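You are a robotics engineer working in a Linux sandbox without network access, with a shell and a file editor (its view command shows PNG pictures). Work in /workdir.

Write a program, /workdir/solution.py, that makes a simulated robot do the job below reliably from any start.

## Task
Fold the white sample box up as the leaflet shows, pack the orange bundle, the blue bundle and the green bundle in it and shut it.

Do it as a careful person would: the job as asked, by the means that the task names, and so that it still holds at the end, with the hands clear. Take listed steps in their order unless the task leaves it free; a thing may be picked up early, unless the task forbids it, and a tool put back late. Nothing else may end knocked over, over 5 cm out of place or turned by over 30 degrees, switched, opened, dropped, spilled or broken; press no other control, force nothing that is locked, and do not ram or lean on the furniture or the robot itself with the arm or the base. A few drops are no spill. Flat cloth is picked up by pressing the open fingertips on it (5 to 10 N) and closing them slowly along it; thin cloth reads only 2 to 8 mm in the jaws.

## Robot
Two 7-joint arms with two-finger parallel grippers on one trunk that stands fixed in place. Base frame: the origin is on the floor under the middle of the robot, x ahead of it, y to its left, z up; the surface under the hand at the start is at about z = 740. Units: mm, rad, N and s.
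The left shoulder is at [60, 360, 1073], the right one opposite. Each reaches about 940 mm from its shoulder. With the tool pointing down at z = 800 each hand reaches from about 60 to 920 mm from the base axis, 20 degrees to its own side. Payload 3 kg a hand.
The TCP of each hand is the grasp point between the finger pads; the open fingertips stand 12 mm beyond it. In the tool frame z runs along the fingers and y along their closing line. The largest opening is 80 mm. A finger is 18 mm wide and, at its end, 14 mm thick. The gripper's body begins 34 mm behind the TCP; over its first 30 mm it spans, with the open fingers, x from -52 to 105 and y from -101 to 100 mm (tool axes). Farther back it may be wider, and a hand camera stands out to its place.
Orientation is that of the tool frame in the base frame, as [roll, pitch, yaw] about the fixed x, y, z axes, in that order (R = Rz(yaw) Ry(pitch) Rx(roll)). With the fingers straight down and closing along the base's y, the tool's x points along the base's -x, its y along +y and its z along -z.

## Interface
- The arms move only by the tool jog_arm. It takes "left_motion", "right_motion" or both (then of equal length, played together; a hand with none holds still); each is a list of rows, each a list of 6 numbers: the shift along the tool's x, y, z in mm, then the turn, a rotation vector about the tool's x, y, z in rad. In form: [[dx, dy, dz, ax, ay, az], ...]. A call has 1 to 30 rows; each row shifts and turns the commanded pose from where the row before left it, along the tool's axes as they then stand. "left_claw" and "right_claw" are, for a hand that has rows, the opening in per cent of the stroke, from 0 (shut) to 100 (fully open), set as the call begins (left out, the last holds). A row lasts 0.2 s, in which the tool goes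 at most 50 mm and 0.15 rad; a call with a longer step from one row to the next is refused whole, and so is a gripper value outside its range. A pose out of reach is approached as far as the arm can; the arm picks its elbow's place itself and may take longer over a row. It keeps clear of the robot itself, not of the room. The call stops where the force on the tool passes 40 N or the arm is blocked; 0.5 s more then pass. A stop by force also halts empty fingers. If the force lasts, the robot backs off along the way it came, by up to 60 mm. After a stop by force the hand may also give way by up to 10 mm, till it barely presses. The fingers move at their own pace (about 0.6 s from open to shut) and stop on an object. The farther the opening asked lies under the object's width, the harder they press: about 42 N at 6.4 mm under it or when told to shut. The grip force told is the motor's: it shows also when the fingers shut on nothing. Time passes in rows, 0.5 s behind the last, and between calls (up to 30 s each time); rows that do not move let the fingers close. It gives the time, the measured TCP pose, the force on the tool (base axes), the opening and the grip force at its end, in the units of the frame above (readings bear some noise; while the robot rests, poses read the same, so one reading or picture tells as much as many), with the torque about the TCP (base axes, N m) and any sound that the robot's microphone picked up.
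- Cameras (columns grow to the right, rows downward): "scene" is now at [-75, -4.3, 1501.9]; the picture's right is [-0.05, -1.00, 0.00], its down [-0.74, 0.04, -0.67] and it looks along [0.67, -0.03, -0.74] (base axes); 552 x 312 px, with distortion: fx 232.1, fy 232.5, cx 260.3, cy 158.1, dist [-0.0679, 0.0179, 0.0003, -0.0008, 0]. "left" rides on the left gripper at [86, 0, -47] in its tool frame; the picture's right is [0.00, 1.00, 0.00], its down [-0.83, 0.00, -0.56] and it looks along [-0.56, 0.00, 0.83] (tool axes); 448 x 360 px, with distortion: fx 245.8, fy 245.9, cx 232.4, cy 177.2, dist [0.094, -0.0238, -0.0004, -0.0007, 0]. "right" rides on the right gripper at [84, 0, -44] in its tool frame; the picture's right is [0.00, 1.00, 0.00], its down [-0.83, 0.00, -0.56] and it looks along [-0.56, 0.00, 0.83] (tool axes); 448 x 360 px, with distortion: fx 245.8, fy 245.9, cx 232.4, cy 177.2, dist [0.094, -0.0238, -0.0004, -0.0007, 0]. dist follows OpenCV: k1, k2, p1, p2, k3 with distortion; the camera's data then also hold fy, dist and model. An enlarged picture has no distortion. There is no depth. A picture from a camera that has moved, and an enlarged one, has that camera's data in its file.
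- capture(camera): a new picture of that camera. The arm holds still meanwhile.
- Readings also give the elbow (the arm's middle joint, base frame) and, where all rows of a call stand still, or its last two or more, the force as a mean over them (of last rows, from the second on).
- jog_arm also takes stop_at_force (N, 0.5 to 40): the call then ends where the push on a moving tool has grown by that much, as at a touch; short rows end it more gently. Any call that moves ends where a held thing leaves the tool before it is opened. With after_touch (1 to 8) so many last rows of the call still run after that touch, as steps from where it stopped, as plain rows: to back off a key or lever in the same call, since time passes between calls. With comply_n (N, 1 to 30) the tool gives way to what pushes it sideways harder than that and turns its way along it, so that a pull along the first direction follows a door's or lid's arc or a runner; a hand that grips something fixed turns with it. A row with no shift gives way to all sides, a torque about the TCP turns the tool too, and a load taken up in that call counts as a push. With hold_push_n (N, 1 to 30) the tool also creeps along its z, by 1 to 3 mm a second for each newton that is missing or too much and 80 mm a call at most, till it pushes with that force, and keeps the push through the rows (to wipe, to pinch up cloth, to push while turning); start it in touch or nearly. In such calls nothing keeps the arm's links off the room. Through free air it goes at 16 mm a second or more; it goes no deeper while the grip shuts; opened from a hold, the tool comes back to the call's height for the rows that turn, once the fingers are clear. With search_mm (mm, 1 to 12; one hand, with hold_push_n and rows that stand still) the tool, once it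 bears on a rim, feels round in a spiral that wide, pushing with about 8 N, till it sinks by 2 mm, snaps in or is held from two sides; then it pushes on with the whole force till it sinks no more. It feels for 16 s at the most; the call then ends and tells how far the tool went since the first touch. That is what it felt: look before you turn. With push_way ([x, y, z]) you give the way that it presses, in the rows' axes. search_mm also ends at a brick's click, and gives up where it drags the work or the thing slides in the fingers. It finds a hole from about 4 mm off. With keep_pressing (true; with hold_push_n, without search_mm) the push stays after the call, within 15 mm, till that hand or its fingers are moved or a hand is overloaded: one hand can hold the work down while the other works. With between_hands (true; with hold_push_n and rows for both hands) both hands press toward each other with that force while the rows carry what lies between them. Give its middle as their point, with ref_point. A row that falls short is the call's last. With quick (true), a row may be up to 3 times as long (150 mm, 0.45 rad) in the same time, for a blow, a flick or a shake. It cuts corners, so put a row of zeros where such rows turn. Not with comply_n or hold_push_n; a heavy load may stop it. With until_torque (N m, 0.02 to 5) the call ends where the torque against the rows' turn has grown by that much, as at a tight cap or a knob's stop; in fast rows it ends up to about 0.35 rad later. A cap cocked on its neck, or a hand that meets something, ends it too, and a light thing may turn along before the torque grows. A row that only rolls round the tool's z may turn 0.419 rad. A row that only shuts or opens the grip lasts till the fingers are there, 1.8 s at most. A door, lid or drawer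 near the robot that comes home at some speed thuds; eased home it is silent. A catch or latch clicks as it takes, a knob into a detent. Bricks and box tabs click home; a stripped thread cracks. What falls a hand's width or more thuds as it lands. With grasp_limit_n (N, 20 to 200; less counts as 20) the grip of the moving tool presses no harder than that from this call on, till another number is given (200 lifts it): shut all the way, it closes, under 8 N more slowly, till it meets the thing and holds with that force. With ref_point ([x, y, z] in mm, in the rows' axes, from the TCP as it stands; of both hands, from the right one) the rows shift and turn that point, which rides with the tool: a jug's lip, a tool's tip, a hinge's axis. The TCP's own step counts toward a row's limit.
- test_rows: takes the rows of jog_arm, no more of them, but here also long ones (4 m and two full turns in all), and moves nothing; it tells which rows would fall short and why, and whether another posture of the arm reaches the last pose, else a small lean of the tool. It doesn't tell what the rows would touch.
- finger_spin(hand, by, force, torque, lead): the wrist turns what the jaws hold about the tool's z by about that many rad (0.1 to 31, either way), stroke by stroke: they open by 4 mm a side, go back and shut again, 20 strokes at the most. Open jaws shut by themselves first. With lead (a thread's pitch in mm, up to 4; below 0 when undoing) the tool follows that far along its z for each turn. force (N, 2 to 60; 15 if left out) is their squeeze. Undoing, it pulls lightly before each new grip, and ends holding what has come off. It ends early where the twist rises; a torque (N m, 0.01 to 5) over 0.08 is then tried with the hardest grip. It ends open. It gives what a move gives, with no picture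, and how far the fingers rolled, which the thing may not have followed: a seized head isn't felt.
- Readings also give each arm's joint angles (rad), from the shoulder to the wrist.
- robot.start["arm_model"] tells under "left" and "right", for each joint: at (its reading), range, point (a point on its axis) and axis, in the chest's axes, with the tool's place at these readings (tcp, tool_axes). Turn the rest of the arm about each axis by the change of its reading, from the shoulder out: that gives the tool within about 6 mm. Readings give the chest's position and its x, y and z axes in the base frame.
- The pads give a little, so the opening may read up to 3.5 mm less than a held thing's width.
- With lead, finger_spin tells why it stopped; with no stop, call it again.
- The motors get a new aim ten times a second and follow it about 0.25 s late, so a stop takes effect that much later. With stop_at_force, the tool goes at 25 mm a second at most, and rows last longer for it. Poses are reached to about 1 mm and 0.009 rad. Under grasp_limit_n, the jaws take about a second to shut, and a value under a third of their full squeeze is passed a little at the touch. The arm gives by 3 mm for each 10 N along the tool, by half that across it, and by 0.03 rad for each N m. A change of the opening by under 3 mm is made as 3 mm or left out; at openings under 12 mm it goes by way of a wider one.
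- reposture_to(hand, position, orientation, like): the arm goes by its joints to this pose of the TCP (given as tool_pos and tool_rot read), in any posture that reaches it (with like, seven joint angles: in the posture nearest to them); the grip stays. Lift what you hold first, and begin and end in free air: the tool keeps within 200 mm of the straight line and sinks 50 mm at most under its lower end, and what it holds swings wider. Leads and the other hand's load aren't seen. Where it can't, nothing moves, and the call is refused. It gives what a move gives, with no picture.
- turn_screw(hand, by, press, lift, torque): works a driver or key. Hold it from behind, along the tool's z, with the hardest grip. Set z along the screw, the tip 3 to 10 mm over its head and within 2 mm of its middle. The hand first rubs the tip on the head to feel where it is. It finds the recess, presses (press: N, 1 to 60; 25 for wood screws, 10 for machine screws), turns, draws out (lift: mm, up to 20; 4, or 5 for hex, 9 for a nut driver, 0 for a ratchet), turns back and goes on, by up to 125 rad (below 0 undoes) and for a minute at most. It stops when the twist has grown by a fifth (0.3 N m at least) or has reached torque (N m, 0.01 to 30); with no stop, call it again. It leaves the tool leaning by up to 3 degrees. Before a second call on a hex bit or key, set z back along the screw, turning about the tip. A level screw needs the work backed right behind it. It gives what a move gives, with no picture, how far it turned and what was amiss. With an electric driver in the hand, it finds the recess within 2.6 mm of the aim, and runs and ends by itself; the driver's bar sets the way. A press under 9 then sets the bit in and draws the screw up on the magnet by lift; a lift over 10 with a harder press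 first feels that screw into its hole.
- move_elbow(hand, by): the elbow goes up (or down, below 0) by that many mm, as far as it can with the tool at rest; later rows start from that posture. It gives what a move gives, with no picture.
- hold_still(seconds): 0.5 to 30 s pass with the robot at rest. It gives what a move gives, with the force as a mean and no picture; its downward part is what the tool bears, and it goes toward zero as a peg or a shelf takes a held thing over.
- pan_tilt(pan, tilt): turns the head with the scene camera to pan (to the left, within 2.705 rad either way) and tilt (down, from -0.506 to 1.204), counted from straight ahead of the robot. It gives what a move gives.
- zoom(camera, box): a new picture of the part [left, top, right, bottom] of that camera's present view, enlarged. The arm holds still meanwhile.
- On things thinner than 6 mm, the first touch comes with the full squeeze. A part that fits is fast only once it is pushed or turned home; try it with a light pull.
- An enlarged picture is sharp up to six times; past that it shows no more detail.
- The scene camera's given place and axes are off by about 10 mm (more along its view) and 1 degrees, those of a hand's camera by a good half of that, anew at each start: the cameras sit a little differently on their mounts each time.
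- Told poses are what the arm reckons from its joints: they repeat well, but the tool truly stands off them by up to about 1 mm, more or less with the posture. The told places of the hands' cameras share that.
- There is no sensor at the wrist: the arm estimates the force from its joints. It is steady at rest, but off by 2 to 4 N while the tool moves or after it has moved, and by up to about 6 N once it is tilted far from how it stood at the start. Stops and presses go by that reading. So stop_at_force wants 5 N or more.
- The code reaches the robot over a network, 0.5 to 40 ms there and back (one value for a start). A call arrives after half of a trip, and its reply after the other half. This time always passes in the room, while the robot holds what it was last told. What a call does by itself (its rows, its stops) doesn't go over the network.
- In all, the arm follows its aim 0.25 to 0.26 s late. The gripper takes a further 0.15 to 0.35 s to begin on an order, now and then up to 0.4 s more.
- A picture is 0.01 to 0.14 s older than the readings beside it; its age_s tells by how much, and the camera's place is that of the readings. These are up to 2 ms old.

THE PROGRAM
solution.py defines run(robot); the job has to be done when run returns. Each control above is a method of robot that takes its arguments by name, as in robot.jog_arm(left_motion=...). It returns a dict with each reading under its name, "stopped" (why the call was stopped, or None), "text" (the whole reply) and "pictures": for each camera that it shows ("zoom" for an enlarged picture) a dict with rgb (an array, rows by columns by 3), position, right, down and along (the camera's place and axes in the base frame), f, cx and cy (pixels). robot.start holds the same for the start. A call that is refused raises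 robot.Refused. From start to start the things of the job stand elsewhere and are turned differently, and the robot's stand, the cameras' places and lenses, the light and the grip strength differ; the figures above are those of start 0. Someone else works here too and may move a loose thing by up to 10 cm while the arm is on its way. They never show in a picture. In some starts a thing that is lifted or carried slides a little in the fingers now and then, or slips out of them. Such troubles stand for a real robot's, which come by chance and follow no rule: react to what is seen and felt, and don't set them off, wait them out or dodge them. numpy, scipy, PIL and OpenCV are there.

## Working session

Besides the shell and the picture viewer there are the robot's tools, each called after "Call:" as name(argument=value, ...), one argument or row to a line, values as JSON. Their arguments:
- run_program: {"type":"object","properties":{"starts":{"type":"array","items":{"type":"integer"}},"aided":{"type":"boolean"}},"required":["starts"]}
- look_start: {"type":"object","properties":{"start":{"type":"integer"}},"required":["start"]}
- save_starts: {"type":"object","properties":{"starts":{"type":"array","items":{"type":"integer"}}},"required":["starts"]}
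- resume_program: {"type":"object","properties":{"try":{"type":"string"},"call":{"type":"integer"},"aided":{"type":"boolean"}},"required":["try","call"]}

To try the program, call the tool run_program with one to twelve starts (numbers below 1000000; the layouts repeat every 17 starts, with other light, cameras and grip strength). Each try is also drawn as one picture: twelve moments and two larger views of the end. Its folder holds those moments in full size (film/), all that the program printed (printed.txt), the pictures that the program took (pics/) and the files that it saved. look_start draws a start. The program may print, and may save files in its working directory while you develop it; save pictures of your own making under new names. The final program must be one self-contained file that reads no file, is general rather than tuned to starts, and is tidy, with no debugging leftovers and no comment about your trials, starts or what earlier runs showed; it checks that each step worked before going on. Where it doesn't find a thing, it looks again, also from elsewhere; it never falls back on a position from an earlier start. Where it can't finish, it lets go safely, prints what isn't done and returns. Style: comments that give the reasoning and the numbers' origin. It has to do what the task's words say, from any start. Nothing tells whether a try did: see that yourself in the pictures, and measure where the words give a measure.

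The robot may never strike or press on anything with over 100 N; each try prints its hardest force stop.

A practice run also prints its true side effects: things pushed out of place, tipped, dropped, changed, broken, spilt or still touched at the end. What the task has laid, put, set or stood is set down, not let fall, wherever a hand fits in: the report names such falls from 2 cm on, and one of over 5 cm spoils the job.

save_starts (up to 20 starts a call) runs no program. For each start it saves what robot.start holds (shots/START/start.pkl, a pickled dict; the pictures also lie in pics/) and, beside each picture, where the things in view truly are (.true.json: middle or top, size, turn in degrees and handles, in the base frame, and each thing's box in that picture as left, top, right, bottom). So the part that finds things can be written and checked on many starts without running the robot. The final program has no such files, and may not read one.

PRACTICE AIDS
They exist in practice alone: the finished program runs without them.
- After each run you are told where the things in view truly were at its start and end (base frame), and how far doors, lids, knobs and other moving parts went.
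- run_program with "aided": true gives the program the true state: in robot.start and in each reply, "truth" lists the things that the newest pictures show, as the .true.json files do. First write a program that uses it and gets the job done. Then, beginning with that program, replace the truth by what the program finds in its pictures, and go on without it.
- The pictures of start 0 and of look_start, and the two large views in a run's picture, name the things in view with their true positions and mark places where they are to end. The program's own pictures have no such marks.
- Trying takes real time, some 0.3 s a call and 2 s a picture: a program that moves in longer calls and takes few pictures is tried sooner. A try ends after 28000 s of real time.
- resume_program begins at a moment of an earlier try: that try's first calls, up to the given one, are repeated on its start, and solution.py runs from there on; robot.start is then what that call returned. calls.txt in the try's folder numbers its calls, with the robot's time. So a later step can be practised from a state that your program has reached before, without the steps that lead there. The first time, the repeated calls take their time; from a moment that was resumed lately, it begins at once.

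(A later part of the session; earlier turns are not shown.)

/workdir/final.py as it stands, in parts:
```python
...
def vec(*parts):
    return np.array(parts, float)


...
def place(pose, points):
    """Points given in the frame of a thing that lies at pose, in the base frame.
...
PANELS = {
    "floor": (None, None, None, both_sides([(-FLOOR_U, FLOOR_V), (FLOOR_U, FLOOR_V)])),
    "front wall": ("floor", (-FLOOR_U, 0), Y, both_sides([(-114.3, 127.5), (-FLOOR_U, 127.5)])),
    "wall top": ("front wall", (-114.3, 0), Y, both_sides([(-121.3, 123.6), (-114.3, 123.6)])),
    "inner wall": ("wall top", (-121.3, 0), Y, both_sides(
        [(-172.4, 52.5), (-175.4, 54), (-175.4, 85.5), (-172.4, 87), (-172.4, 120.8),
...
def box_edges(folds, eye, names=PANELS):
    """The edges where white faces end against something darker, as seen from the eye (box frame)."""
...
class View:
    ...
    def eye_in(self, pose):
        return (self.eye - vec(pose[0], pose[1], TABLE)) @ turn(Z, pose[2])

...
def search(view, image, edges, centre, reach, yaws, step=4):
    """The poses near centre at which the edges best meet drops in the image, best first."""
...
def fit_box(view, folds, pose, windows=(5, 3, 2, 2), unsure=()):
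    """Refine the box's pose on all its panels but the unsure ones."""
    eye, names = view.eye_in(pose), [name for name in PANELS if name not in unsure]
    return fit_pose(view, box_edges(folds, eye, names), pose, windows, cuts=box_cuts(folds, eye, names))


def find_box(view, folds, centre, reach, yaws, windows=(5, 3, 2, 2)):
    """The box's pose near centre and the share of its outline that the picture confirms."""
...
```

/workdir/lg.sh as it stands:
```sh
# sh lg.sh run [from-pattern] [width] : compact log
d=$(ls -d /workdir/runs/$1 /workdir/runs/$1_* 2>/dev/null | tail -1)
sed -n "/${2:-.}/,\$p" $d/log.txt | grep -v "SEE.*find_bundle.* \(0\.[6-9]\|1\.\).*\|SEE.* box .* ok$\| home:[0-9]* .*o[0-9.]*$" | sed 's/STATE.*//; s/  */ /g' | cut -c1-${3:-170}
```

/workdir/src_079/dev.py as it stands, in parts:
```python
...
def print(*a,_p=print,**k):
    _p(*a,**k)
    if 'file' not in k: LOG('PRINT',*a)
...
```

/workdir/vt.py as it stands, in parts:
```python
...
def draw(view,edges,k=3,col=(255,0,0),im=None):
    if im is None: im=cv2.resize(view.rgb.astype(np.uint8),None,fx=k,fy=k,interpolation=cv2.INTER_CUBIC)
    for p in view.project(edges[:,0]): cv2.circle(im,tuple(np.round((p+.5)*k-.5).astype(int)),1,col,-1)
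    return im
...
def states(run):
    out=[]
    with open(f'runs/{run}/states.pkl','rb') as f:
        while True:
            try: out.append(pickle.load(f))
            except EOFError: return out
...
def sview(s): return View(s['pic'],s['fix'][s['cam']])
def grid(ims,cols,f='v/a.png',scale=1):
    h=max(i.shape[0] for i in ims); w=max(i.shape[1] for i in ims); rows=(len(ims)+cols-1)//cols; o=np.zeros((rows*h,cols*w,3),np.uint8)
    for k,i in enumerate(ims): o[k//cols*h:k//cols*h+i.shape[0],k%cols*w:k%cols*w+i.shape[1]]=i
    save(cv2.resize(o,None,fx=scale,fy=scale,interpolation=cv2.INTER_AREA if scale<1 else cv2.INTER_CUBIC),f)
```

```bash
cd /workdir; grep -A3 way_in runs/080_start1013/log.txt | cut -c1-150 | tail -16; sh lg.sh 080_start1022 "STAGE shut" 210
```

```text
  way_in ('orange', 1) (0, np.float64(15.12617980827656))
#304 t490 come_down:1223 l F[0 0 2] d[-0.7 -0.3 -0.7] o61.0
#305 t491 descend:1140 l F[-1  1  1] d[-0.2  0.1 -0.3] o61.0
#306 t492 take:1228 l F[-1  1  0] d[-0.1  0.1  0. ] o61.0
--
  way_in ('blue', -1) (0, np.float64(0.0))
#325 t515 come_down:1223 r F[-1 -1  1] d[-1.3 -0.9 -0.1] o50.5
#326 t517 descend:1140 r F[0 0 0] d[-1.7 -1.2  0.7] o50.5
#327 t518 take:1228 r F[0 0 0] d[-1.8 -1.2  0.6] o50.5
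--
  way_in ('green', 1) (0, np.float64(23.591501610508885))
#343 t538 come_down:1223 l F[0 0 0] d[-1.4 -0.6 -1.8] o60.5
#344 t539 come_down:1223 l F[0 1 1] d[-0.3 -0.5  0.9] o60.5
#345 t540 descend:1140 l F[0 1 2] d[-0.4  0.4  0. ] o60.5
STAGE shut call 381 
#383 t610 centre_box:1745 r F[ 0 -1 -2] d[0.5 0.8 0.6] o21.6
#385 t612 centre_box:1747 r F[0 1 0] d[0.3 0.5 0.3] o21.6
#386 t615 centre_box:1749 r F[ 0 1 -1] d[0.4 0.5 0.3] o9.4 box=(528,-83,-1,0) or=(531,-83,751,-91,0) bl=(531,-83,767,89,0) gr=(532,-83,783,-91,0)
#387 t616 centre_box:1750 r F[-1 0 0] d[0. 0.6 0.3] o9.4 box=(528,-41,0,0) or=(531,-41,751,-90,0) bl=(530,-41,767,90,0) gr=(531,-41,783,-90,0)
#388 t618 centre_box:1752 r F[0 0 0] d[0. 0.6 0.3] o22.5
#389 t619 centre_box:1753 r F[ 0 1 -1] d[ 0.3 -0.2 -0.3] o22.5
 SEE measure:968 fit_folds LW 99.0(96.7) 0.80
 SEE measure:968 fit_folds LW 99.0(96.7) 0.80
 SEE measure:968 fit_folds LB 86.0(86.0) 0.52
 SEE measure:968 fit_folds LB 86.0(86.0) 0.52
 SEE measure:968 fit_folds RW 96.0(96.2) 0.80
 SEE measure:968 fit_folds RW 96.0(96.2) 0.80
 SEE measure:968 fit_folds RB 86.0(85.6) 0.70
 SEE measure:968 fit_folds RB 86.0(85.6) 0.70
#398 t628 raise_lid:1658 l F[ 0 1 -2] d[ 0.2 -0.4 -0.1] o31.5 LIM7:0.14 r F[-1 1 0] d[ 0. 0.3 -0.2] o80.0
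#399 t630 hold_down:1065 l F[-2 2 5] d[ 0.6 -0.5 1.4] o31.5 LIM7:0.08
#400 t631 hold_down:1067 l F[-3 4 21] d[ 0.7 -0.5 1.1] o31.5 LIM7:0.07
#402 t633 raise_lid:1662 l F[-3 4 19] d[ 0.7 -0.5 1.1] o31.5 r F[0 0 0] d[0.4 0.5 0.1] o80.0
#403 t635 raise_lid:1663 l F[-4 5 22] d[ 0.7 -0.5 1.1] o31.5 r F[-2 -3 8] d[0.9 0.4 5.8] o2.9 TK=88.8
#404 t642 raise_lid:1665 l F[-3 4 21] d[ 0.6 -0.6 1.1] o31.5 r F[ 2 -1 10] d[-0.5 0.4 3. ] o2.9 box=(527,-41,-1,0) or=(530,-41,751,-90,0) TK=46.1 IW=97.4 LID=14.7 LB=89.2 BW=81.8
#405 t643 raise_lid:1665 l F[-3 4 21] d[ 0.6 -0.6 1.1] o31.5 r F[ 1 0 11] d[-0.5 0.6 2.5] o2.9 TK=44.5 LID=21.6
#406 t644 raise_lid:1666 l F[-1 1 -2] d[ 0. 0.5 -7.3] o31.5 LIM7:0.13 r F[2 0 9] d[-0.1 0.8 1.8] o2.9 TK=42.7 LID=26.2
#407 t647 raise_lid:1667 l F[ 0 -1 -1] d[ 0.1 -0.6 0.8] o61.5 TK=40.4 LID=30.0 RB=89.1 BW=79.8
 FLAT 0.55 [-0.7 -0.6 -0.4]
#409 t650 raise_lid:1674 r F[ 2 -1 4] d[0.1 0.6 0.8] o2.9 box=(527,-41,0,0) or=(530,-42,751,-90,0) bl=(530,-42,767,90,0) gr=(530,-41,783,-90,0) TK=37.3 LID=59.0 BW=81.7
#410 t653 tuck_in:1694 l F[ 2 -1 8] d[ 2. -1.2 3.8] o60.9 box=(528,-41,-1,0) or=(531,-42,751,-90,0) gr=(531,-41,783,-91,0)
#411 t654 tuck_in:1694 l F[ 4 -4 16] d[ 1.3 -1. 2.9] o60.3 BW=82.2
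#412 t655 tuck_in:1695 l F[ 1 -2 4] d[ 6.8 -1.2 14.8] o61.3 STOP stopped in row 3 (left hand): the force on the tool passed its limit at 41 N (the readings are from after the stop); the commanded pose is n
PRINT While trying to shut the lid: stopped in row 3 (left hand): the force on the tool passed its limit at 41 N (the readings are from after the stop); the commanded pose is now the measured one
#413 t657 let_go:747 l F[ 0 -1 1] d[-0.6 0.2 0.6] o77.5 box=(527,-41,0,0) or=(530,-41,751,-90,0) bl=(530,-41,767,90,0) gr=(531,-41,783,-90,0) TK=36.6
#414 t658 let_go:748 l F[0 0 2] d[-0.5 0.1 -0.1] o77.5
#415 t659 let_go:749 l F[ 1 -1 2] d[ 0.7 0.2 -0.2] o77.5
#416 t661 let_go:747 r F[4 0 1] d[0.1 0. 0.2] o18.9 TK=45.1 LID=53.3
#417 t662 let_go:748 r F[ 4 -1 1] d[ 0.2 -0.2 -0.7] o18.9 TK=46.5 LID=32.0 BW=44.4 LB=87.2
#418 t664 let_go:749 r F[ 4 0 -1] d[0. 0.2 0.1] o18.9 LIM4:0.12 LID=32.6 BW=43.8
#419 t669 home:754 l F[-1 -1 0] d[-0.7 -0.6 1.2] o77.5 r F[0 0 0] d[0.1 0.1 0.2] o18.9 box=(527,-36,2,0) or=(530,-37,751,-87,0) bl=(530,-38,767,92,0) gr=(531,-38,783,-88,0)
 SEE shut:1777 fit_folds LID 78.0(32.6) 0.07
 SEE measure:968 fit_folds BW 45.0(43.8) TK 56.0(46.5) LW 96.0(96.7) 0.52
 SEE measure:968 fit_folds BW 45.0(43.8) TK 56.0(46.5) LW 96.0(96.7) 0.50
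#425 t683 raise_lid:1658 l F[-1 -1 -1] d[-0.4 0.5 -1. ] o31.9 r F[0 0 0] d[-0.9 0.9 1.2] o79.8 TK=47.5 RB=86.9
#426 t685 hold_down:1065 l F[-2 1 4] d[0.1 0.3 1.3] o31.9 BW=41.6
#427 t687 hold_down:1067 l F[-4 4 18] d[0.5 0.3 1.2] o31.9 box=(527,-37,2,0)
#429 t688 raise_lid:1662 l F[-4 4 17] d[0.6 0.3 1.2] o31.9 r F[1 0 0] d[-1.2 0.4 1.5] o79.8 FW=90.1
#430 t691 raise_lid:1663 l F[-4 5 21] d[0.9 0.3 1.2] o31.9 r F[-1 0 1] d[-1. 0.4 1.3] o2.9 or=(531,-37,751,-87,0) TK=51.4 LID=27.8
#431 t695 raise_lid:1665 l F[-6 5 21] d[-0.5 -0.2 0.8] o31.9 r F[ 3 -4 -2] d[0.3 0.1 2.3] o2.9 box=(527,-37,2,2) or=(530,-38,753,-87,2) bl=(529,-38,769,92,2) gr=(530,-38,785,-88,2) TK=37.3 LID=33.3 LB=89.0
#432 t696 raise_lid:1666 l F[-2 0 -2] d[ 0.6 0.4 -7.6] o31.9 box=(514,-37,2,1) or=(517,-38,752,-88,1) bl=(516,-38,768,92,1) gr=(517,-38,784,-88,1) TK=41.9 WT=81.8 FW=89.5 LID=34.6
#433 t699 raise_lid:1667 l F[-1 0 -1] d[ 1.2 -0.5 0.6] o61.9 box=(511,-37,2,1) or=(514,-38,752,-88,1) bl=(513,-38,768,92,1) gr=(514,-38,784,-88,1) TK=42.8 LID=35.1 RB=88.7 BW=72.4
 FLAT 0.22 [-1.7 -0.3 -0.6]
#435 t702 raise_lid:1674 r F[ 3 -2 4] d[10.5 0.8 18.7] o2.9 box=(503,-38,2,0) or=(507,-38,751,-88,0) bl=(506,-39,767,92,0) gr=(507,-39,783,-88,0) TK=48.8 LID=56.3 RB=90.6 BW=70.4 STOP stopped in row 11 (right h
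PRINT While trying to shut the lid: stopped in row 11 (right hand): the force on the tool passed its limit at 44 N (the readings are from after the stop); the commanded pose is now the measured one
#436 t704 let_go:747 l F[ 0 0 -2] d[-0.1 0. 0. ] o77.9
#437 t705 let_go:748 l F[ 0 -1 -1] d[-0.2 -0.4 0.2] o77.9 RB=90.0
#438 t706 let_go:749 l F[-1 0 -1] d[-0.3 0.3 -0.3] o77.9
#439 t709 let_go:747 r F[ 3 -1 1] d[0.1 0. 0.6] o18.9 LID=51.7 RB=88.7 BW=70.9
#440 t710 let_go:748 r F[ 3 0 -1] d[ 0.2 -0.1 -1.6] o18.9 LIM4:0.15 RB=86.7 BW=38.0 LID=30.3
#441 t712 let_go:749 r F[4 1 0] d[0.2 0.2 0.1] o18.9
 SEE look_at_box box [530.8 -36.7 1.9] 0.57 err [27.3 1.8 -0.1] BAD
 SEE shut:1777 fit_folds LID 92.0(30.3) 0.16
 SEE measure:968 fit_folds BW 45.0(38.0) TK 56.0(48.8) LW 96.0(96.7) 0.53
 SEE measure:968 fit_folds BW 45.0(38.0) TK 56.0(48.8) LW 96.0(96.7) 0.53
#448 t732 raise_lid:1658 l F[-1 1 -1] d[-1.7 -0.9 -0.5] o32.3 LIM7:0.11 r F[ 1 -1 0] d[-1.6 0.5 1.1] o79.4 LB=86.7
#449 t732 raise_lid:1658 l F[ 0 1 -1] d[ 0.5 -0.1 0.3] o32.3 LIM7:0.12 r F[ 1 -1 0] d[ 0.2 0.3 -0.5] o79.4
#450 t734 hold_down:1065 l F[-2 1 -1] d[ 0.3 -0. 0.1] o32.3 LIM7:0.04
#451 t736 hold_down:1067 l F[-1 -1 -1] d[ 0.6 -0.5 -23. ] o32.1 LIM7:-0.01
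PRINT While trying to shut the lid: the holding fingers did not come down on the card
#452 t738 let_go:747 l F[-1 0 -2] d[ 0. 0.1 -0.7] o47.9 LIM7:0.00 box=(502,-32,1,0) or=(506,-34,751,-89,0) bl=(505,-35,767,91,0) gr=(506,-35,783,-89,0) LS=88.7
#453 t739 let_go:748 l F[-2 1 0] d[-0.4 -0.2 -0.4] o48.1 LIM7:0.09
#454 t740 let_go:749 l F[ 0 0 -1] d[-0.2 -0.1 0.4] o48.1
#455 t742 let_go:747 r F[2 0 1] d[0. 0.1 0.1] o79.4
#456 t743 let_go:748 r F[ 2 -1 0] d[ 0.2 -0. 0. ] o79.4
#457 t744 let_go:749 r F[ 0 -1 1] d[-0.7 0.2 0.5] o79.4
 SEE look_at_box box [529.7 -30.5 0.7] 0.58 err [27.2 2. -0.3] BAD
 SEE shut:1777 fit_folds LID 92.0(30.3) 0.16
 SEE measure:968 fit_folds BW 45.0(38.0) TK 56.0(48.8) LW 96.0(96.7) 0.46
 SEE measure:968 fit_folds BW 48.0(38.0) TK 56.0(48.8) LW 96.0(96.7) 0.46
PRINT Stopped: could not shut the lid. Not done: shut the lid.
```

View /workdir/runs/080_start1022/film.png

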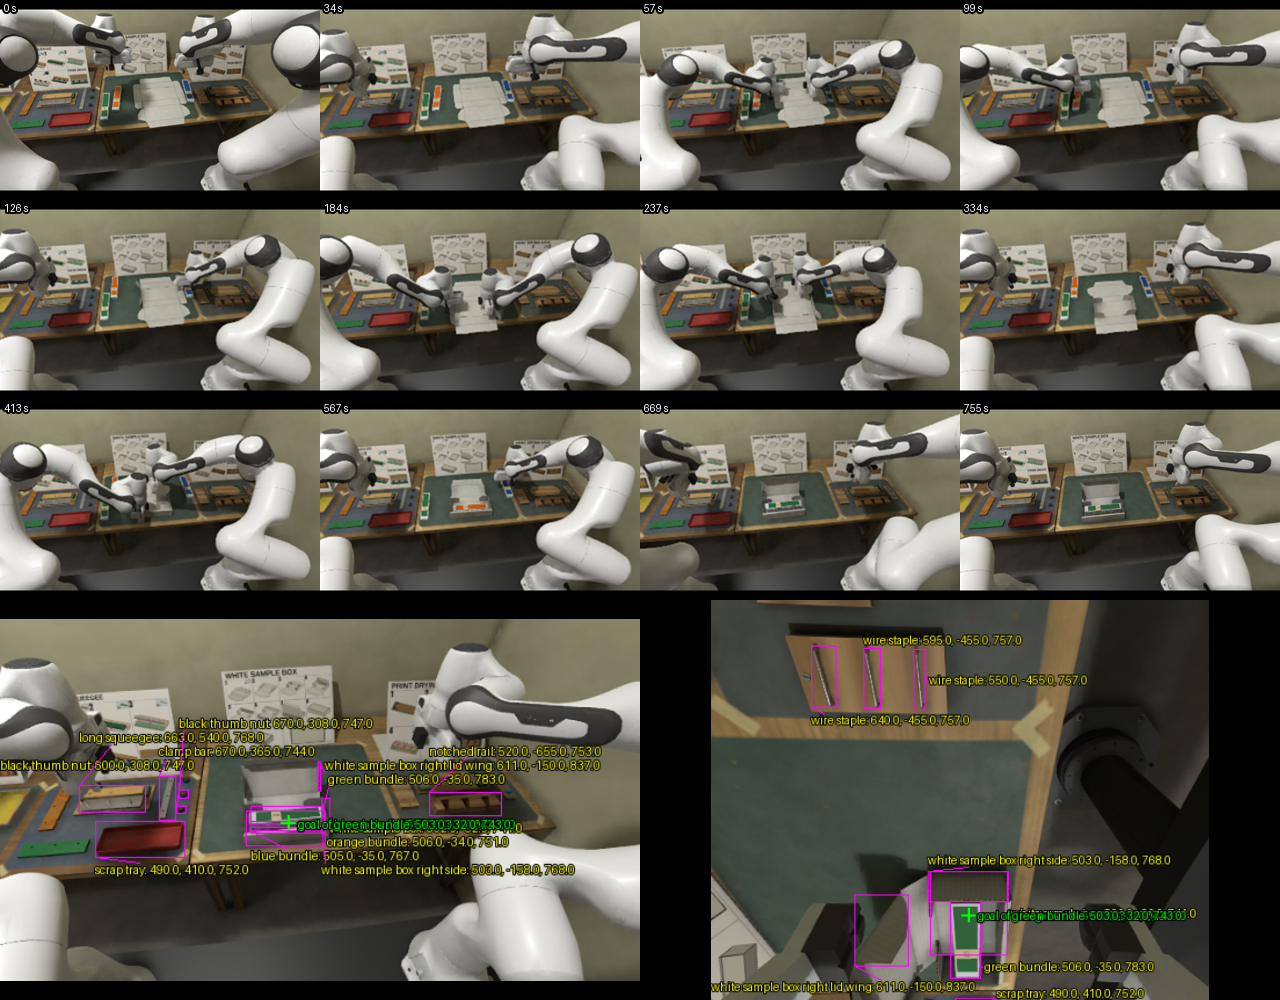

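```bash
cd /workdir && python3 - <<'E'
import glob,re
for f in sorted(glob.glob('runs/0[5-8]*/log.txt')):
    L=open(f).read().split('\n'); T={}; out=[]
    for l in L:
        for k,v in re.findall(r' (BW|LID|TK)=([-\d.]+)',l): T[k]=v
        m=re.search(r'box=\((.*?)\)',l)
        if m: T['box']=m[1]
        if ' tuck_in:' in l and len(out)<3:
            m=re.search(r'([lr]) F(\[.*?\]) d(\[.*?\])',l)
            out.append('%s F%s d%s BW%s L%s'%(m[1],re.sub(' +',' ',m[2]),re.sub(' +',' ',m[3]),T.get('BW'),T.get('LID')))
    if out: print(f[5:18],T.get('box'),' | '.join(out))
E
```

```text
050_start18/l 532,-39,-1,0 l F[3 0 5] d[-0.3 -0.6 0.9] BW86.6 L54.1 | l F[ 7 1 14] d[2.6 0.8 5.5] BW86.6 L54.7 | r F[0 3 1] d[-3.3 0.1 -0.9] BW90.5 L54.1
050_start21/l 529,-56,2,0 l F[ 0 0 -3] d[-0. 0.3 0.1] BW85.2 L55.6 | l F[ 2 0 10] d[0.8 0.6 5.3] BW85.2 L56.4 | r F[-2 -1 -3] d[0.2 0.5 0.6] BW89.8 L53.5
050_start3/lo 533,-38,0,0 l F[ 2 -1 1] d[-1.3 0.2 1.2] BW85.9 L55.9 | l F[2 0 9] d[0.9 1.1 5.2] BW85.4 L57.0 | r F[-2 1 0] d[ 0.9 0.8 -0.1] BW89.8 L54.3
050_start6/lo 529,-50,0,0 l F[ 1 -1 1] d[ 0.1 -0.3 1.7] BW78.8 L56.9 | l F[ 7 -2 16] d[ 3.3 0.1 10.3] BW79.4 L57.8 | r F[ 2 0 -1] d[-7.5 -0.5 2.8] BW82.5 L59.6
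050_start8/lo 534,-39,1,0 l F[5 0 2] d[ 0.3 -0.7 1.2] BW83.7 L57.2 | l F[ 8 -1 12] d[2.8 0.7 5.8] BW84.2 L57.9 | r F[ 1 0 -1] d[-4.9 -0.3 -1.2] BW89.6 L56.5
054_start10/l 522,23,-1,0 r F[4 0 6] d[0.2 1.8 1.3] BW85.6 L55.2 | r F[4 3 6] d[0.4 1.3 1.2] BW85.6 L55.2 | r F[ 6 3 17] d[3.3 0. 5.1] BW86.7 L55.8
054_start11/l 536,-40,0,0 l F[-1 2 2] d[ 0.4 -0. 1.3] BW88.8 L52.4 | l F[ 5 1 14] d[2.5 0.7 6.1] BW89.3 L52.4 | r F[-1 1 3] d[-5. -0.7 -1.8] BW90.5 L54.7
054_start9/lo 526,-12,1,0 l F[2 0 0] d[0.8 0.4 1.8] BW85.3 L56.1 | l F[2 0 2] d[0.7 0.9 1.2] BW85.3 L56.1 | l F[ 6 1 12] d[3.1 1.3 5.4] BW86.6 L56.1
055_start10/l 530,99,8,0 r F[0 1 1] d[ 13.5 -30.3 32.4] BW90.4 L17.0
056_start10/l 528,25,-1,0 r F[4 0 5] d[1. 0.4 0.8] BW85.6 L55.2 | r F[ 8 1 16] d[2.9 0.3 5.6] BW86.6 L55.9 | l F[-1 0 -2] d[-3.8 0.7 -1.9] BW90.5 L55.9
060_start9/lo 713,-347,-29,0 l F[ 0 1 -1] d[-0.2 -0.4 1. ] BW-9.6 L-13.7 | l F[0 2 0] d[0.3 0.9 0.6] BW-9.6 L-13.7 | r F[-4 -3 -2] d[-1.6 0.8 -1.5] BW-5.5 L-18.8
061_start9/lo 526,-12,1,0 l F[3 0 3] d[ 0.9 -0.5 1.6] BW86.6 L55.8 | l F[ 6 1 10] d[ 2.9 -0.2 5.3] BW87.5 L55.1 | r F[ 0 -3 0] d[-4.2 1.1 -2. ] BW90.5 L54.4
063_start12/l 537,43,0,0 r F[-1 -2 1] d[0. 0.7 0.7] BW88.1 L53.1 | r F[ 1 -2 10] d[ 2.6 -0.3 5.1] BW88.1 L54.3 | l F[0 1 3] d[-0.1 -0.2 0.7] BW90.5 L54.8
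063_start14/l 532,-39,0,0 l F[0 2 1] d[ 0.4 -0.6 1.1] BW86.1 L55.4 | l F[ 4 -1 11] d[3.1 0.3 5.4] BW86.1 L55.9 | r F[ 0 0 -6] d[-2.6 -0.4 -0.9] BW90.4 L54.9
063_start15/l 537,-40,0,0 l F[ 0 -3 6] d[0.3 0.1 1.3] BW86.3 L54.9 | l F[ 4 -3 14] d[3.1 1. 6. ] BW87.1 L54.9 | r F[-2 0 1] d[-3.3 0. -1.2] BW90.5 L54.0
063_start16/l 528,7,-1,0 r F[2 2 4] d[0.6 1.3 1.2] BW85.5 L55.0 | r F[ 5 -1 14] d[ 3.5 -0.3 5.9] BW85.5 L56.4 | l F[ 2 -3 2] d[ 0.2 -0.3 0.9] BW90.5 L55.0
063_start3/lo 530,-41,1,0 l F[ 2 0 -1] d[-0.6 -0.7 0.9] BW85.7 L56.5 | l F[ 2 -2 8] d[1.4 0. 4.8] BW85.2 L57.4 | r F[0 1 2] d[ 0.1 -0.2 -0.1] BW89.2 L54.7
063_start7/lo 531,-42,1,0 l F[ 0 -2 4] d[ 0.2 -0.7 1.4] BW87.1 L55.0 | l F[ 4 1 14] d[2.6 0.5 5.8] BW87.1 L55.9 | r F[-4 -3 -6] d[0.5 0.3 0.1] BW90.5 L55.9
065_start10/l 521,25,-2,0 r F[1 1 2] d[-0. -0.3 2.1] BW79.0 L57.4 | r F[0 1 2] d[-0. 0.7 -0.2] BW79.0 L57.4 | r F[ 4 0 16] d[1.6 0.4 5.6] BW79.7 L57.9
066_start12/l 527,42,0,0 r F[ 0 -2 2] d[0.3 0.5 0.7] BW86.4 L55.0 | r F[ 2 -3 10] d[ 2.8 -1.1 5.4] BW86.4 L55.0 | l F[0 1 3] d[-2.3 -0.3 -0.8] BW90.5 L55.0
068_start1000 524,-38,1,0 l F[2 0 1] d[-0.2 0.1 1.1] BW77.4 L56.8 | l F[ 6 1 22] d[ 3.4 0.2 11.9] BW78.1 L57.4 | r F[2 0 4] d[-2.5 0.4 1.1] BW80.6 L58.2
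068_start1001 526,-41,1,0 l F[2 2 4] d[ 0.4 -0.8 1.5] BW86.4 L54.8 | l F[ 6 4 13] d[3.2 0.2 6.3] BW87.5 L54.8 | r F[-1 -5 -1] d[-1.6 -0.6 -0.6] BW90.5 L54.2
068_start1006 527,-41,2,0 l F[ 1 -1 3] d[ 0.7 -1. 2.4] BW84.8 L56.7 | l F[ 1 -1 6] d[ 0.7 -0.9 2.2] BW84.8 L56.7 | l F[ 4 0 29] d[ 5.2 -0.3 13. ] BW85.3 L55.6
080_start1013 528,27,-1,0 r F[-2 1 1] d[-0.5 1.9 0.6] BW87.6 L53.4 | r F[-2 1 1] d[ 0.4 -1.3 -0.3] BW87.6 L54.1 | r F[ 0 -2 12] d[ 2. -1.5 4.7] BW87.1 L55.3
080_start1022 502,-32,1,0 l F[ 2 -1 8] d[ 2. -1.2 3.8] BW81.7 L59.0 | l F[ 4 -4 16] d[ 1.3 -1. 2.9] BW82.2 L59.0 | l F[ 1 -2 4] d[ 6.8 -1.2 14.8] BW82.2 L59.0
```

```bash
cd /workdir && cat > t16.py <<'E'
import glob,re,sys
for f in sorted(glob.glob('runs/%s*/log.txt'%sys.argv[1])):
    L=open(f).read().split('\n'); T={}; out=[]; seen=False; first=None; see=None
    for l in L:
        for k,v in re.findall(r' (BW|LID|TK)=([-\d.]+)',l): T[k]=v
        m=re.search(r'box=\((.*?)\)',l)
        if m: T['box']=m[1]
        m=re.search(r'SEE (look_at_box|confirm_box) box (\[.*?\])',l)
        if m and m[1]=='look_at_box' and not seen: see=re.sub(' +',' ',m[2])
        if ' raise_lid:' in l and not seen and first is None: first=T.get('TK')
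        if ' raise_lid:' in l and 'o2.' in l or ' raise_lid:' in l and 'o3.' in l:
            m=re.search(r'([lr]) F(\[[^\]]*\]) d(\[[^\]]*\]) o[23]\.',l)
            if m: seen=True; out.append('F%s d%s %s/%s/%s %s'%(re.sub(' +',' ',m[2]),re.sub(' +',' ',m[3]),T.get('BW'),T.get('LID'),T.get('TK'),T['box'][:3]))
        if ' tuck_in:' in l: break
    if out: print(f[5:18],'TK',first,see[:7],' | '.join([out[0],out[min(2,len(out)-1)],out[-1]]))
E
python3 t16.py "0[5-8]"
```

```text
050_start18/l TK 46.0 [534. - F[1 0 2] d[0.8 0.3 1.1] 0.0/0.1/89.2 534 | F[2 3 6] d[0.8 0.4 1.9] 86.3/15.9/43.2 534 | F[-1 2 5] d[ 0.3 -0.3 1.4] 86.6/54.1/37.1 534
050_start21/l TK 51.4 [530.4  F[ 3 -2 1] d[0.2 0.1 1.3] 0.0/1.3/88.1 531 | F[ 3 2 -1] d[0.9 0.3 1.3] 87.4/16.3/41.9 531 | F[-2 -3 0] d[-1.1 0.3 0.9] 86.2/54.7/36.8 527
050_start3/lo TK 48.6 [535.2  F[-1 3 1] d[-0.2 0.7 1.2] 0.0/1.4/87.9 534 | F[ 3 -1 0] d[ 0. -0.2 0.7] 87.3/16.6/41.9 534 | F[0 2 6] d[-0.4 0.9 0.7] 85.9/55.1/36.7 531
050_start6/lo TK 49.7 [530.9  F[-4 -3 19] d[ 0.8 -1.2 10.2] 0.0/0.0/88.3 531 | F[ 2 -2 3] d[-0.2 -1.5 -0.2] 0.0/41.3/38.3 530 | F[ 6 0 19] d[ 2.4 -0.9 5.4] 76.7/56.9/52.7 524
050_start8/lo TK 46.1 [535.6  F[-2 -3 4] d[-0.9 -0.4 4. ] 0.0/-0.0/88.7 534 | F[2 2 8] d[-0.6 0.1 3.5] 84.3/14.1/46.3 534 | F[-2 -1 4] d[-0.2 0.1 2.8] 83.7/56.0/38.2 534
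054_start10/l TK 46.3 [528.3  F[-1 1 2] d[ 0.1 -0.3 3.3] -0.0/-0.0/89.3 528 | F[0 2 4] d[-0.7 -0.1 2.5] 85.5/15.7/44.3 528 | F[-3 0 0] d[-0.3 -0.7 1.4] 85.6/55.2/37.2 529
054_start11/l TK 48.1 [537.7  F[1 0 2] d[ 0.7 -0.8 1.5] 0.0/-0.0/90.2 539 | F[ 0 -2 6] d[-0.6 -0.8 1. ] 86.6/16.6/43.0 539 | F[-2 1 5] d[-1. -1. 1.1] 88.8/51.8/37.3 539
054_start9/lo TK 46.1 [527.5  F[ 0 -2 5] d[0.1 1. 2.8] -0.0/-0.0/89.1 528 | F[0 0 9] d[-1.7 1.3 2. ] 85.1/16.1/43.9 528 | F[-2 -1 5] d[-0.8 1.2 1.4] 86.2/54.9/36.8 527
060_start9/lo TK 46.1 [527.4  F[0 0 2] d[0.1 0.8 1.9] 0.0/0.0/89.1 527 | F[ 6 -6 2] d[ 1.2 -0.1 0.5] 0.0/89.2/19.1 537 | F[-2 -2 -2] d[-0.5 0.9 -1. ] -10.3/-12.2/114.0 428
061_start9/lo TK 46.1 [527.2  F[2 3 3] d[0.4 1.5 1. ] 0.0/0.0/89.1 528 | F[1 0 6] d[0.2 1.5 1.2] 90.5/16.3/43.4 527 | F[ 0 -1 5] d[0.4 1.9 0.6] 86.6/54.7/36.9 527Traceback (most recent call last):
  File "/workdir/t16.py", line 15, in <module>
    if out: print(f[5:18],'TK',first,see[:7],' | '.join([out[0],out[min(2,len(out)-1)],out[-1]]))
                                     ~~~^^^^
TypeError: 'NoneType' object is not subscriptable
```

```bash
cd /workdir && sed -i 's/see\[:7\]/str(see)[:7]/' t16.py; python3 t16.py "0[6-8]" | tail -16
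```

```text
060_start9/lo TK 46.1 [527.4  F[0 0 2] d[0.1 0.8 1.9] 0.0/0.0/89.1 527 | F[ 6 -6 2] d[ 1.2 -0.1 0.5] 0.0/89.2/19.1 537 | F[-2 -2 -2] d[-0.5 0.9 -1. ] -10.3/-12.2/114.0 428
061_start9/lo TK 46.1 [527.2  F[2 3 3] d[0.4 1.5 1. ] 0.0/0.0/89.1 528 | F[1 0 6] d[0.2 1.5 1.2] 90.5/16.3/43.4 527 | F[ 0 -1 5] d[0.4 1.9 0.6] 86.6/54.7/36.9 527
062_start9/lo TK 46.1 None F[ 0 -2 2] d[-0. -1.1 1.1] 0.0/0.0/89.2 527 | F[ 4 -5 4] d[ 1. -1.4 1. ] 10.8/89.5/18.0 537 | F[1 0 0] d[-32.8 -0.4 64.6] 6.0/48.4/44.3 542
063_start12/l TK 46.5 [538.1  F[3 0 3] d[0.2 0.5 1.6] 0.0/0.3/89.7 537 | F[1 3 7] d[-0.6 -0.3 1.7] 86.4/16.5/42.5 537 | F[-1 2 7] d[-0.7 -1. 1.1] 88.1/53.1/36.6 538
063_start14/l TK 47.3 [532.6  F[4 2 2] d[ 0.3 -0.4 2.2] 0.0/-0.0/89.6 533 | F[1 3 2] d[-0.9 1. 1.7] 86.0/16.4/43.2 533 | F[-1 1 -2] d[-0.7 0.1 0.9] 86.6/54.7/36.6 533
063_start15/l TK 46.3 [537.9  F[ 1 -1 3] d[0.7 1.2 1.2] 0.0/-0.0/89.3 538 | F[0 2 7] d[0.6 0.4 1.8] 86.1/15.7/43.9 538 | F[-5 0 5] d[-0.2 0.5 1.9] 87.0/53.5/37.4 538
063_start16/l TK 45.7 [528.9  F[-2 1 3] d[-0.2 0. 3.1] -0.0/-0.0/89.0 528 | F[ 3 -1 8] d[-0.4 -0.4 2.7] 85.1/15.0/45.1 528 | F[ 1 -1 6] d[-0.8 -0.3 1.6] 85.5/55.0/37.5 528
063_start3/lo TK 45.6 [532.3  F[-1 0 0] d[-0. 1.4 0.4] 0.0/1.4/88.1 532 | F[4 6 2] d[0. 0.4 0.2] 0.0/16.9/41.4 532 | F[-1 0 6] d[-0.8 0.3 -0.2] 85.7/56.0/35.7 528
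063_start7/lo TK 46.8 [532.4  F[ 2 -1 -1] d[0.5 1.3 1.5] 0.0/-0.0/89.6 533 | F[-3 0 3] d[0.1 1.7 2. ] 86.3/16.3/43.0 532 | F[-6 -3 -2] d[-0.1 1. 1.3] 87.1/54.0/36.6 532
065_start10/l TK 56.8 [522.4  F[-1 3 -2] d[1.9 1. 1.1] 48.5/37.3/54.9 522 | F[-2 0 -3] d[0.7 0.1 0.4] 49.3/32.7/53.0 523 | F[ 2 4 -2] d[2.3 0.7 1.9] 49.3/36.6/40.5 522
066_start12/l TK 47.2 [529.5  F[1 1 4] d[0.8 0.2 2.1] 0.0/0.1/89.0 529 | F[0 0 8] d[-0.4 -0.6 2. ] 85.8/16.3/43.2 529 | F[-2 2 6] d[-0. -0.5 1.1] 87.1/54.1/36.8 529
068_start1000 TK 48.0 [525.9  F[-3 -2 22] d[ 1.7 -1.1 10. ] 0.0/-0.0/88.7 526 | F[ 2 -2 5] d[ 0.4 -0.5 -1.3] 0.0/43.7/36.8 526 | F[ 2 -2 5] d[ 0.4 -0.5 -1.3] 0.0/43.7/36.8 526
068_start1001 TK 48.0 [527.6  F[ 1 -3 5] d[ 0.7 -0.1 2. ] 0.0/0.0/89.7 528 | F[ 2 -6 8] d[-0.5 0.2 1.8] 86.3/16.2/43.4 528 | F[-1 -6 3] d[-0.9 0. 0.7] 87.0/54.2/36.9 528
068_start1006 TK 46.5 [528.5  F[-2 -5 5] d[-0.1 0.9 2.3] -0.0/0.1/88.3 528 | F[ 2 -1 11] d[-0.1 0.5 2.1] 85.0/14.8/45.7 528 | F[-1 -5 7] d[0.5 0.1 1.5] 84.8/55.6/37.9 528
080_start1013 TK 46.7 [529.4  F[1 1 2] d[-0.3 1.1 1. ] -0.1/0.8/88.3 529 | F[2 3 3] d[0.6 0.7 0.6] 87.5/16.8/41.9 529 | F[-2 2 6] d[-0.3 -0.7 0.9] 87.6/53.4/36.9 528
080_start1022 TK 47.1 [527.2  F[-2 -3 8] d[0.9 0.4 5.8] -0.1/-0.0/88.8 528 | F[ 1 0 11] d[-0.5 0.6 2.5] 81.8/21.6/44.5 527 | F[ 2 -1 4] d[0.1 0.6 0.8] 81.7/59.0/37.3 527
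```

```bash
cd /workdir && cat > t17.py <<'E'
from vt import *
S=states('080_start1022')
LID_PANELS = ["back wall", "lid", "tuck", ("wing", 1), ("wing", -1)]
ims=[]
for s in S:
    if s['call']>419 and 'look_at_box' in s['where']:
        v=sview(s); t=s['T']['box']; print(s['call'],t,s['box'])
        for name,f in (('shut',{"back wall": 87.5, "lid": 92, "tuck": 88}),('open',{"back wall": 45, "lid": 30, "tuck": 50})):
            folds={**s['folds'],**f}
            here=fit_box(v,folds,s['box'],unsure=LID_PANELS)
            tr=fit_box(v,folds,vec(*t[:3]),unsure=LID_PANELS)
            el=find_box(v,folds,s['box'],120,s['box'][2]+np.arange(-30,31,3))
            el2=fit_box(v,folds,el[0],unsure=LID_PANELS)
            names=[n for n in PANELS if n not in LID_PANELS]
            e=box_edges(folds,v.eye_in(s['box']),names)
            p=search(v,v.white,e[::3],s['box'],120,s['box'][2]+np.arange(-30,31,3))[0]
            print('  ',name,'here',here,'true',tr,'else',el,el2,'names',fit_box(v,folds,p,unsure=LID_PANELS))
            im=draw(v,place(here[0],e),2); ims.append(draw(v,place(tr[0],e),2,(0,255,0),im))
grid(ims[2:4],2,scale=0.7)
E
python3 t17.py | sed 's/np.float64//g;s/array//g' | cut -c1-330
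```

```text
422 (527, -36, 2, 0) [527.21 -40.38  -0.24]
   shut here (([526.64, -36.34,   2.41]), (0.9103448275862069)) true (([526.64, -36.34,   2.41]), (0.9041095890410958)) else (([409.26, -37.64,   2.14]), (0.23969072164948454)) (([407.74, -35.99,   0.1 ]), (0.3586206896551724)) names (([526.64, -36.34,   2.41]), (0.9041095890410958))
   open here (([526.59, -36.34,   2.42]), (0.8953488372093024)) true (([526.6 , -36.34,   2.42]), (0.8850574712643678)) else (([526.67, -36.26,   2.52]), (0.6069364161849711)) (([526.6 , -36.34,   2.42]), (0.88)) names (([526.59, -36.34,   2.41]), (0.8806818181818182))
445 (503, -38, 2, 0) [526.64 -36.34   2.41]
   shut here (([530.79, -36.69,   1.89]), (0.5684931506849316)) true (([503.05, -37.63,   2.05]), (0.9115646258503401)) else (([530.98, -36.74,   1.76]), (0.35396039603960394)) (([530.79, -36.69,   1.89]), (0.5684931506849316)) names (([503.05, -37.63,   2.05]), (0.9236111111111112))
   open here (([530.79, -36.65,   1.98]), (0.49714285714285716)) true (([503.01, -37.63,   2.06]), (0.8971428571428571)) else (([466.75, -38.99,   2.49]), (0.28611898016997167)) (([469.37, -38.81,   1.99]), (0.5057471264367817)) names (([503.01, -37.63,   2.06]), (0.9069767441860465))
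461 (502, -32, 1, 0) [530.79 -36.69   1.89]
   shut here (([529.7 , -30.48,   0.66]), (0.5821917808219178)) true (([501.12, -31.15,   0.87]), (0.8689655172413793)) else (([410.24, -31.5 ,   0.09]), (0.20103092783505155)) (([407.77, -31.65,   0.11]), (0.4195804195804196)) names (([501.12, -31.15,   0.87]), (0.875))
   open here (([529.74, -30.48,   0.71]), (0.5114942528735632)) true (([501.1 , -31.15,   0.85]), (0.8554913294797688)) else (([467.95, -31.57,   3.56]), (0.21468926553672316)) (([467.42, -31.71,   0.72]), (0.4367816091954023)) names (([501.1 , -31.16,   0.84]), (0.8604651162790697))
```

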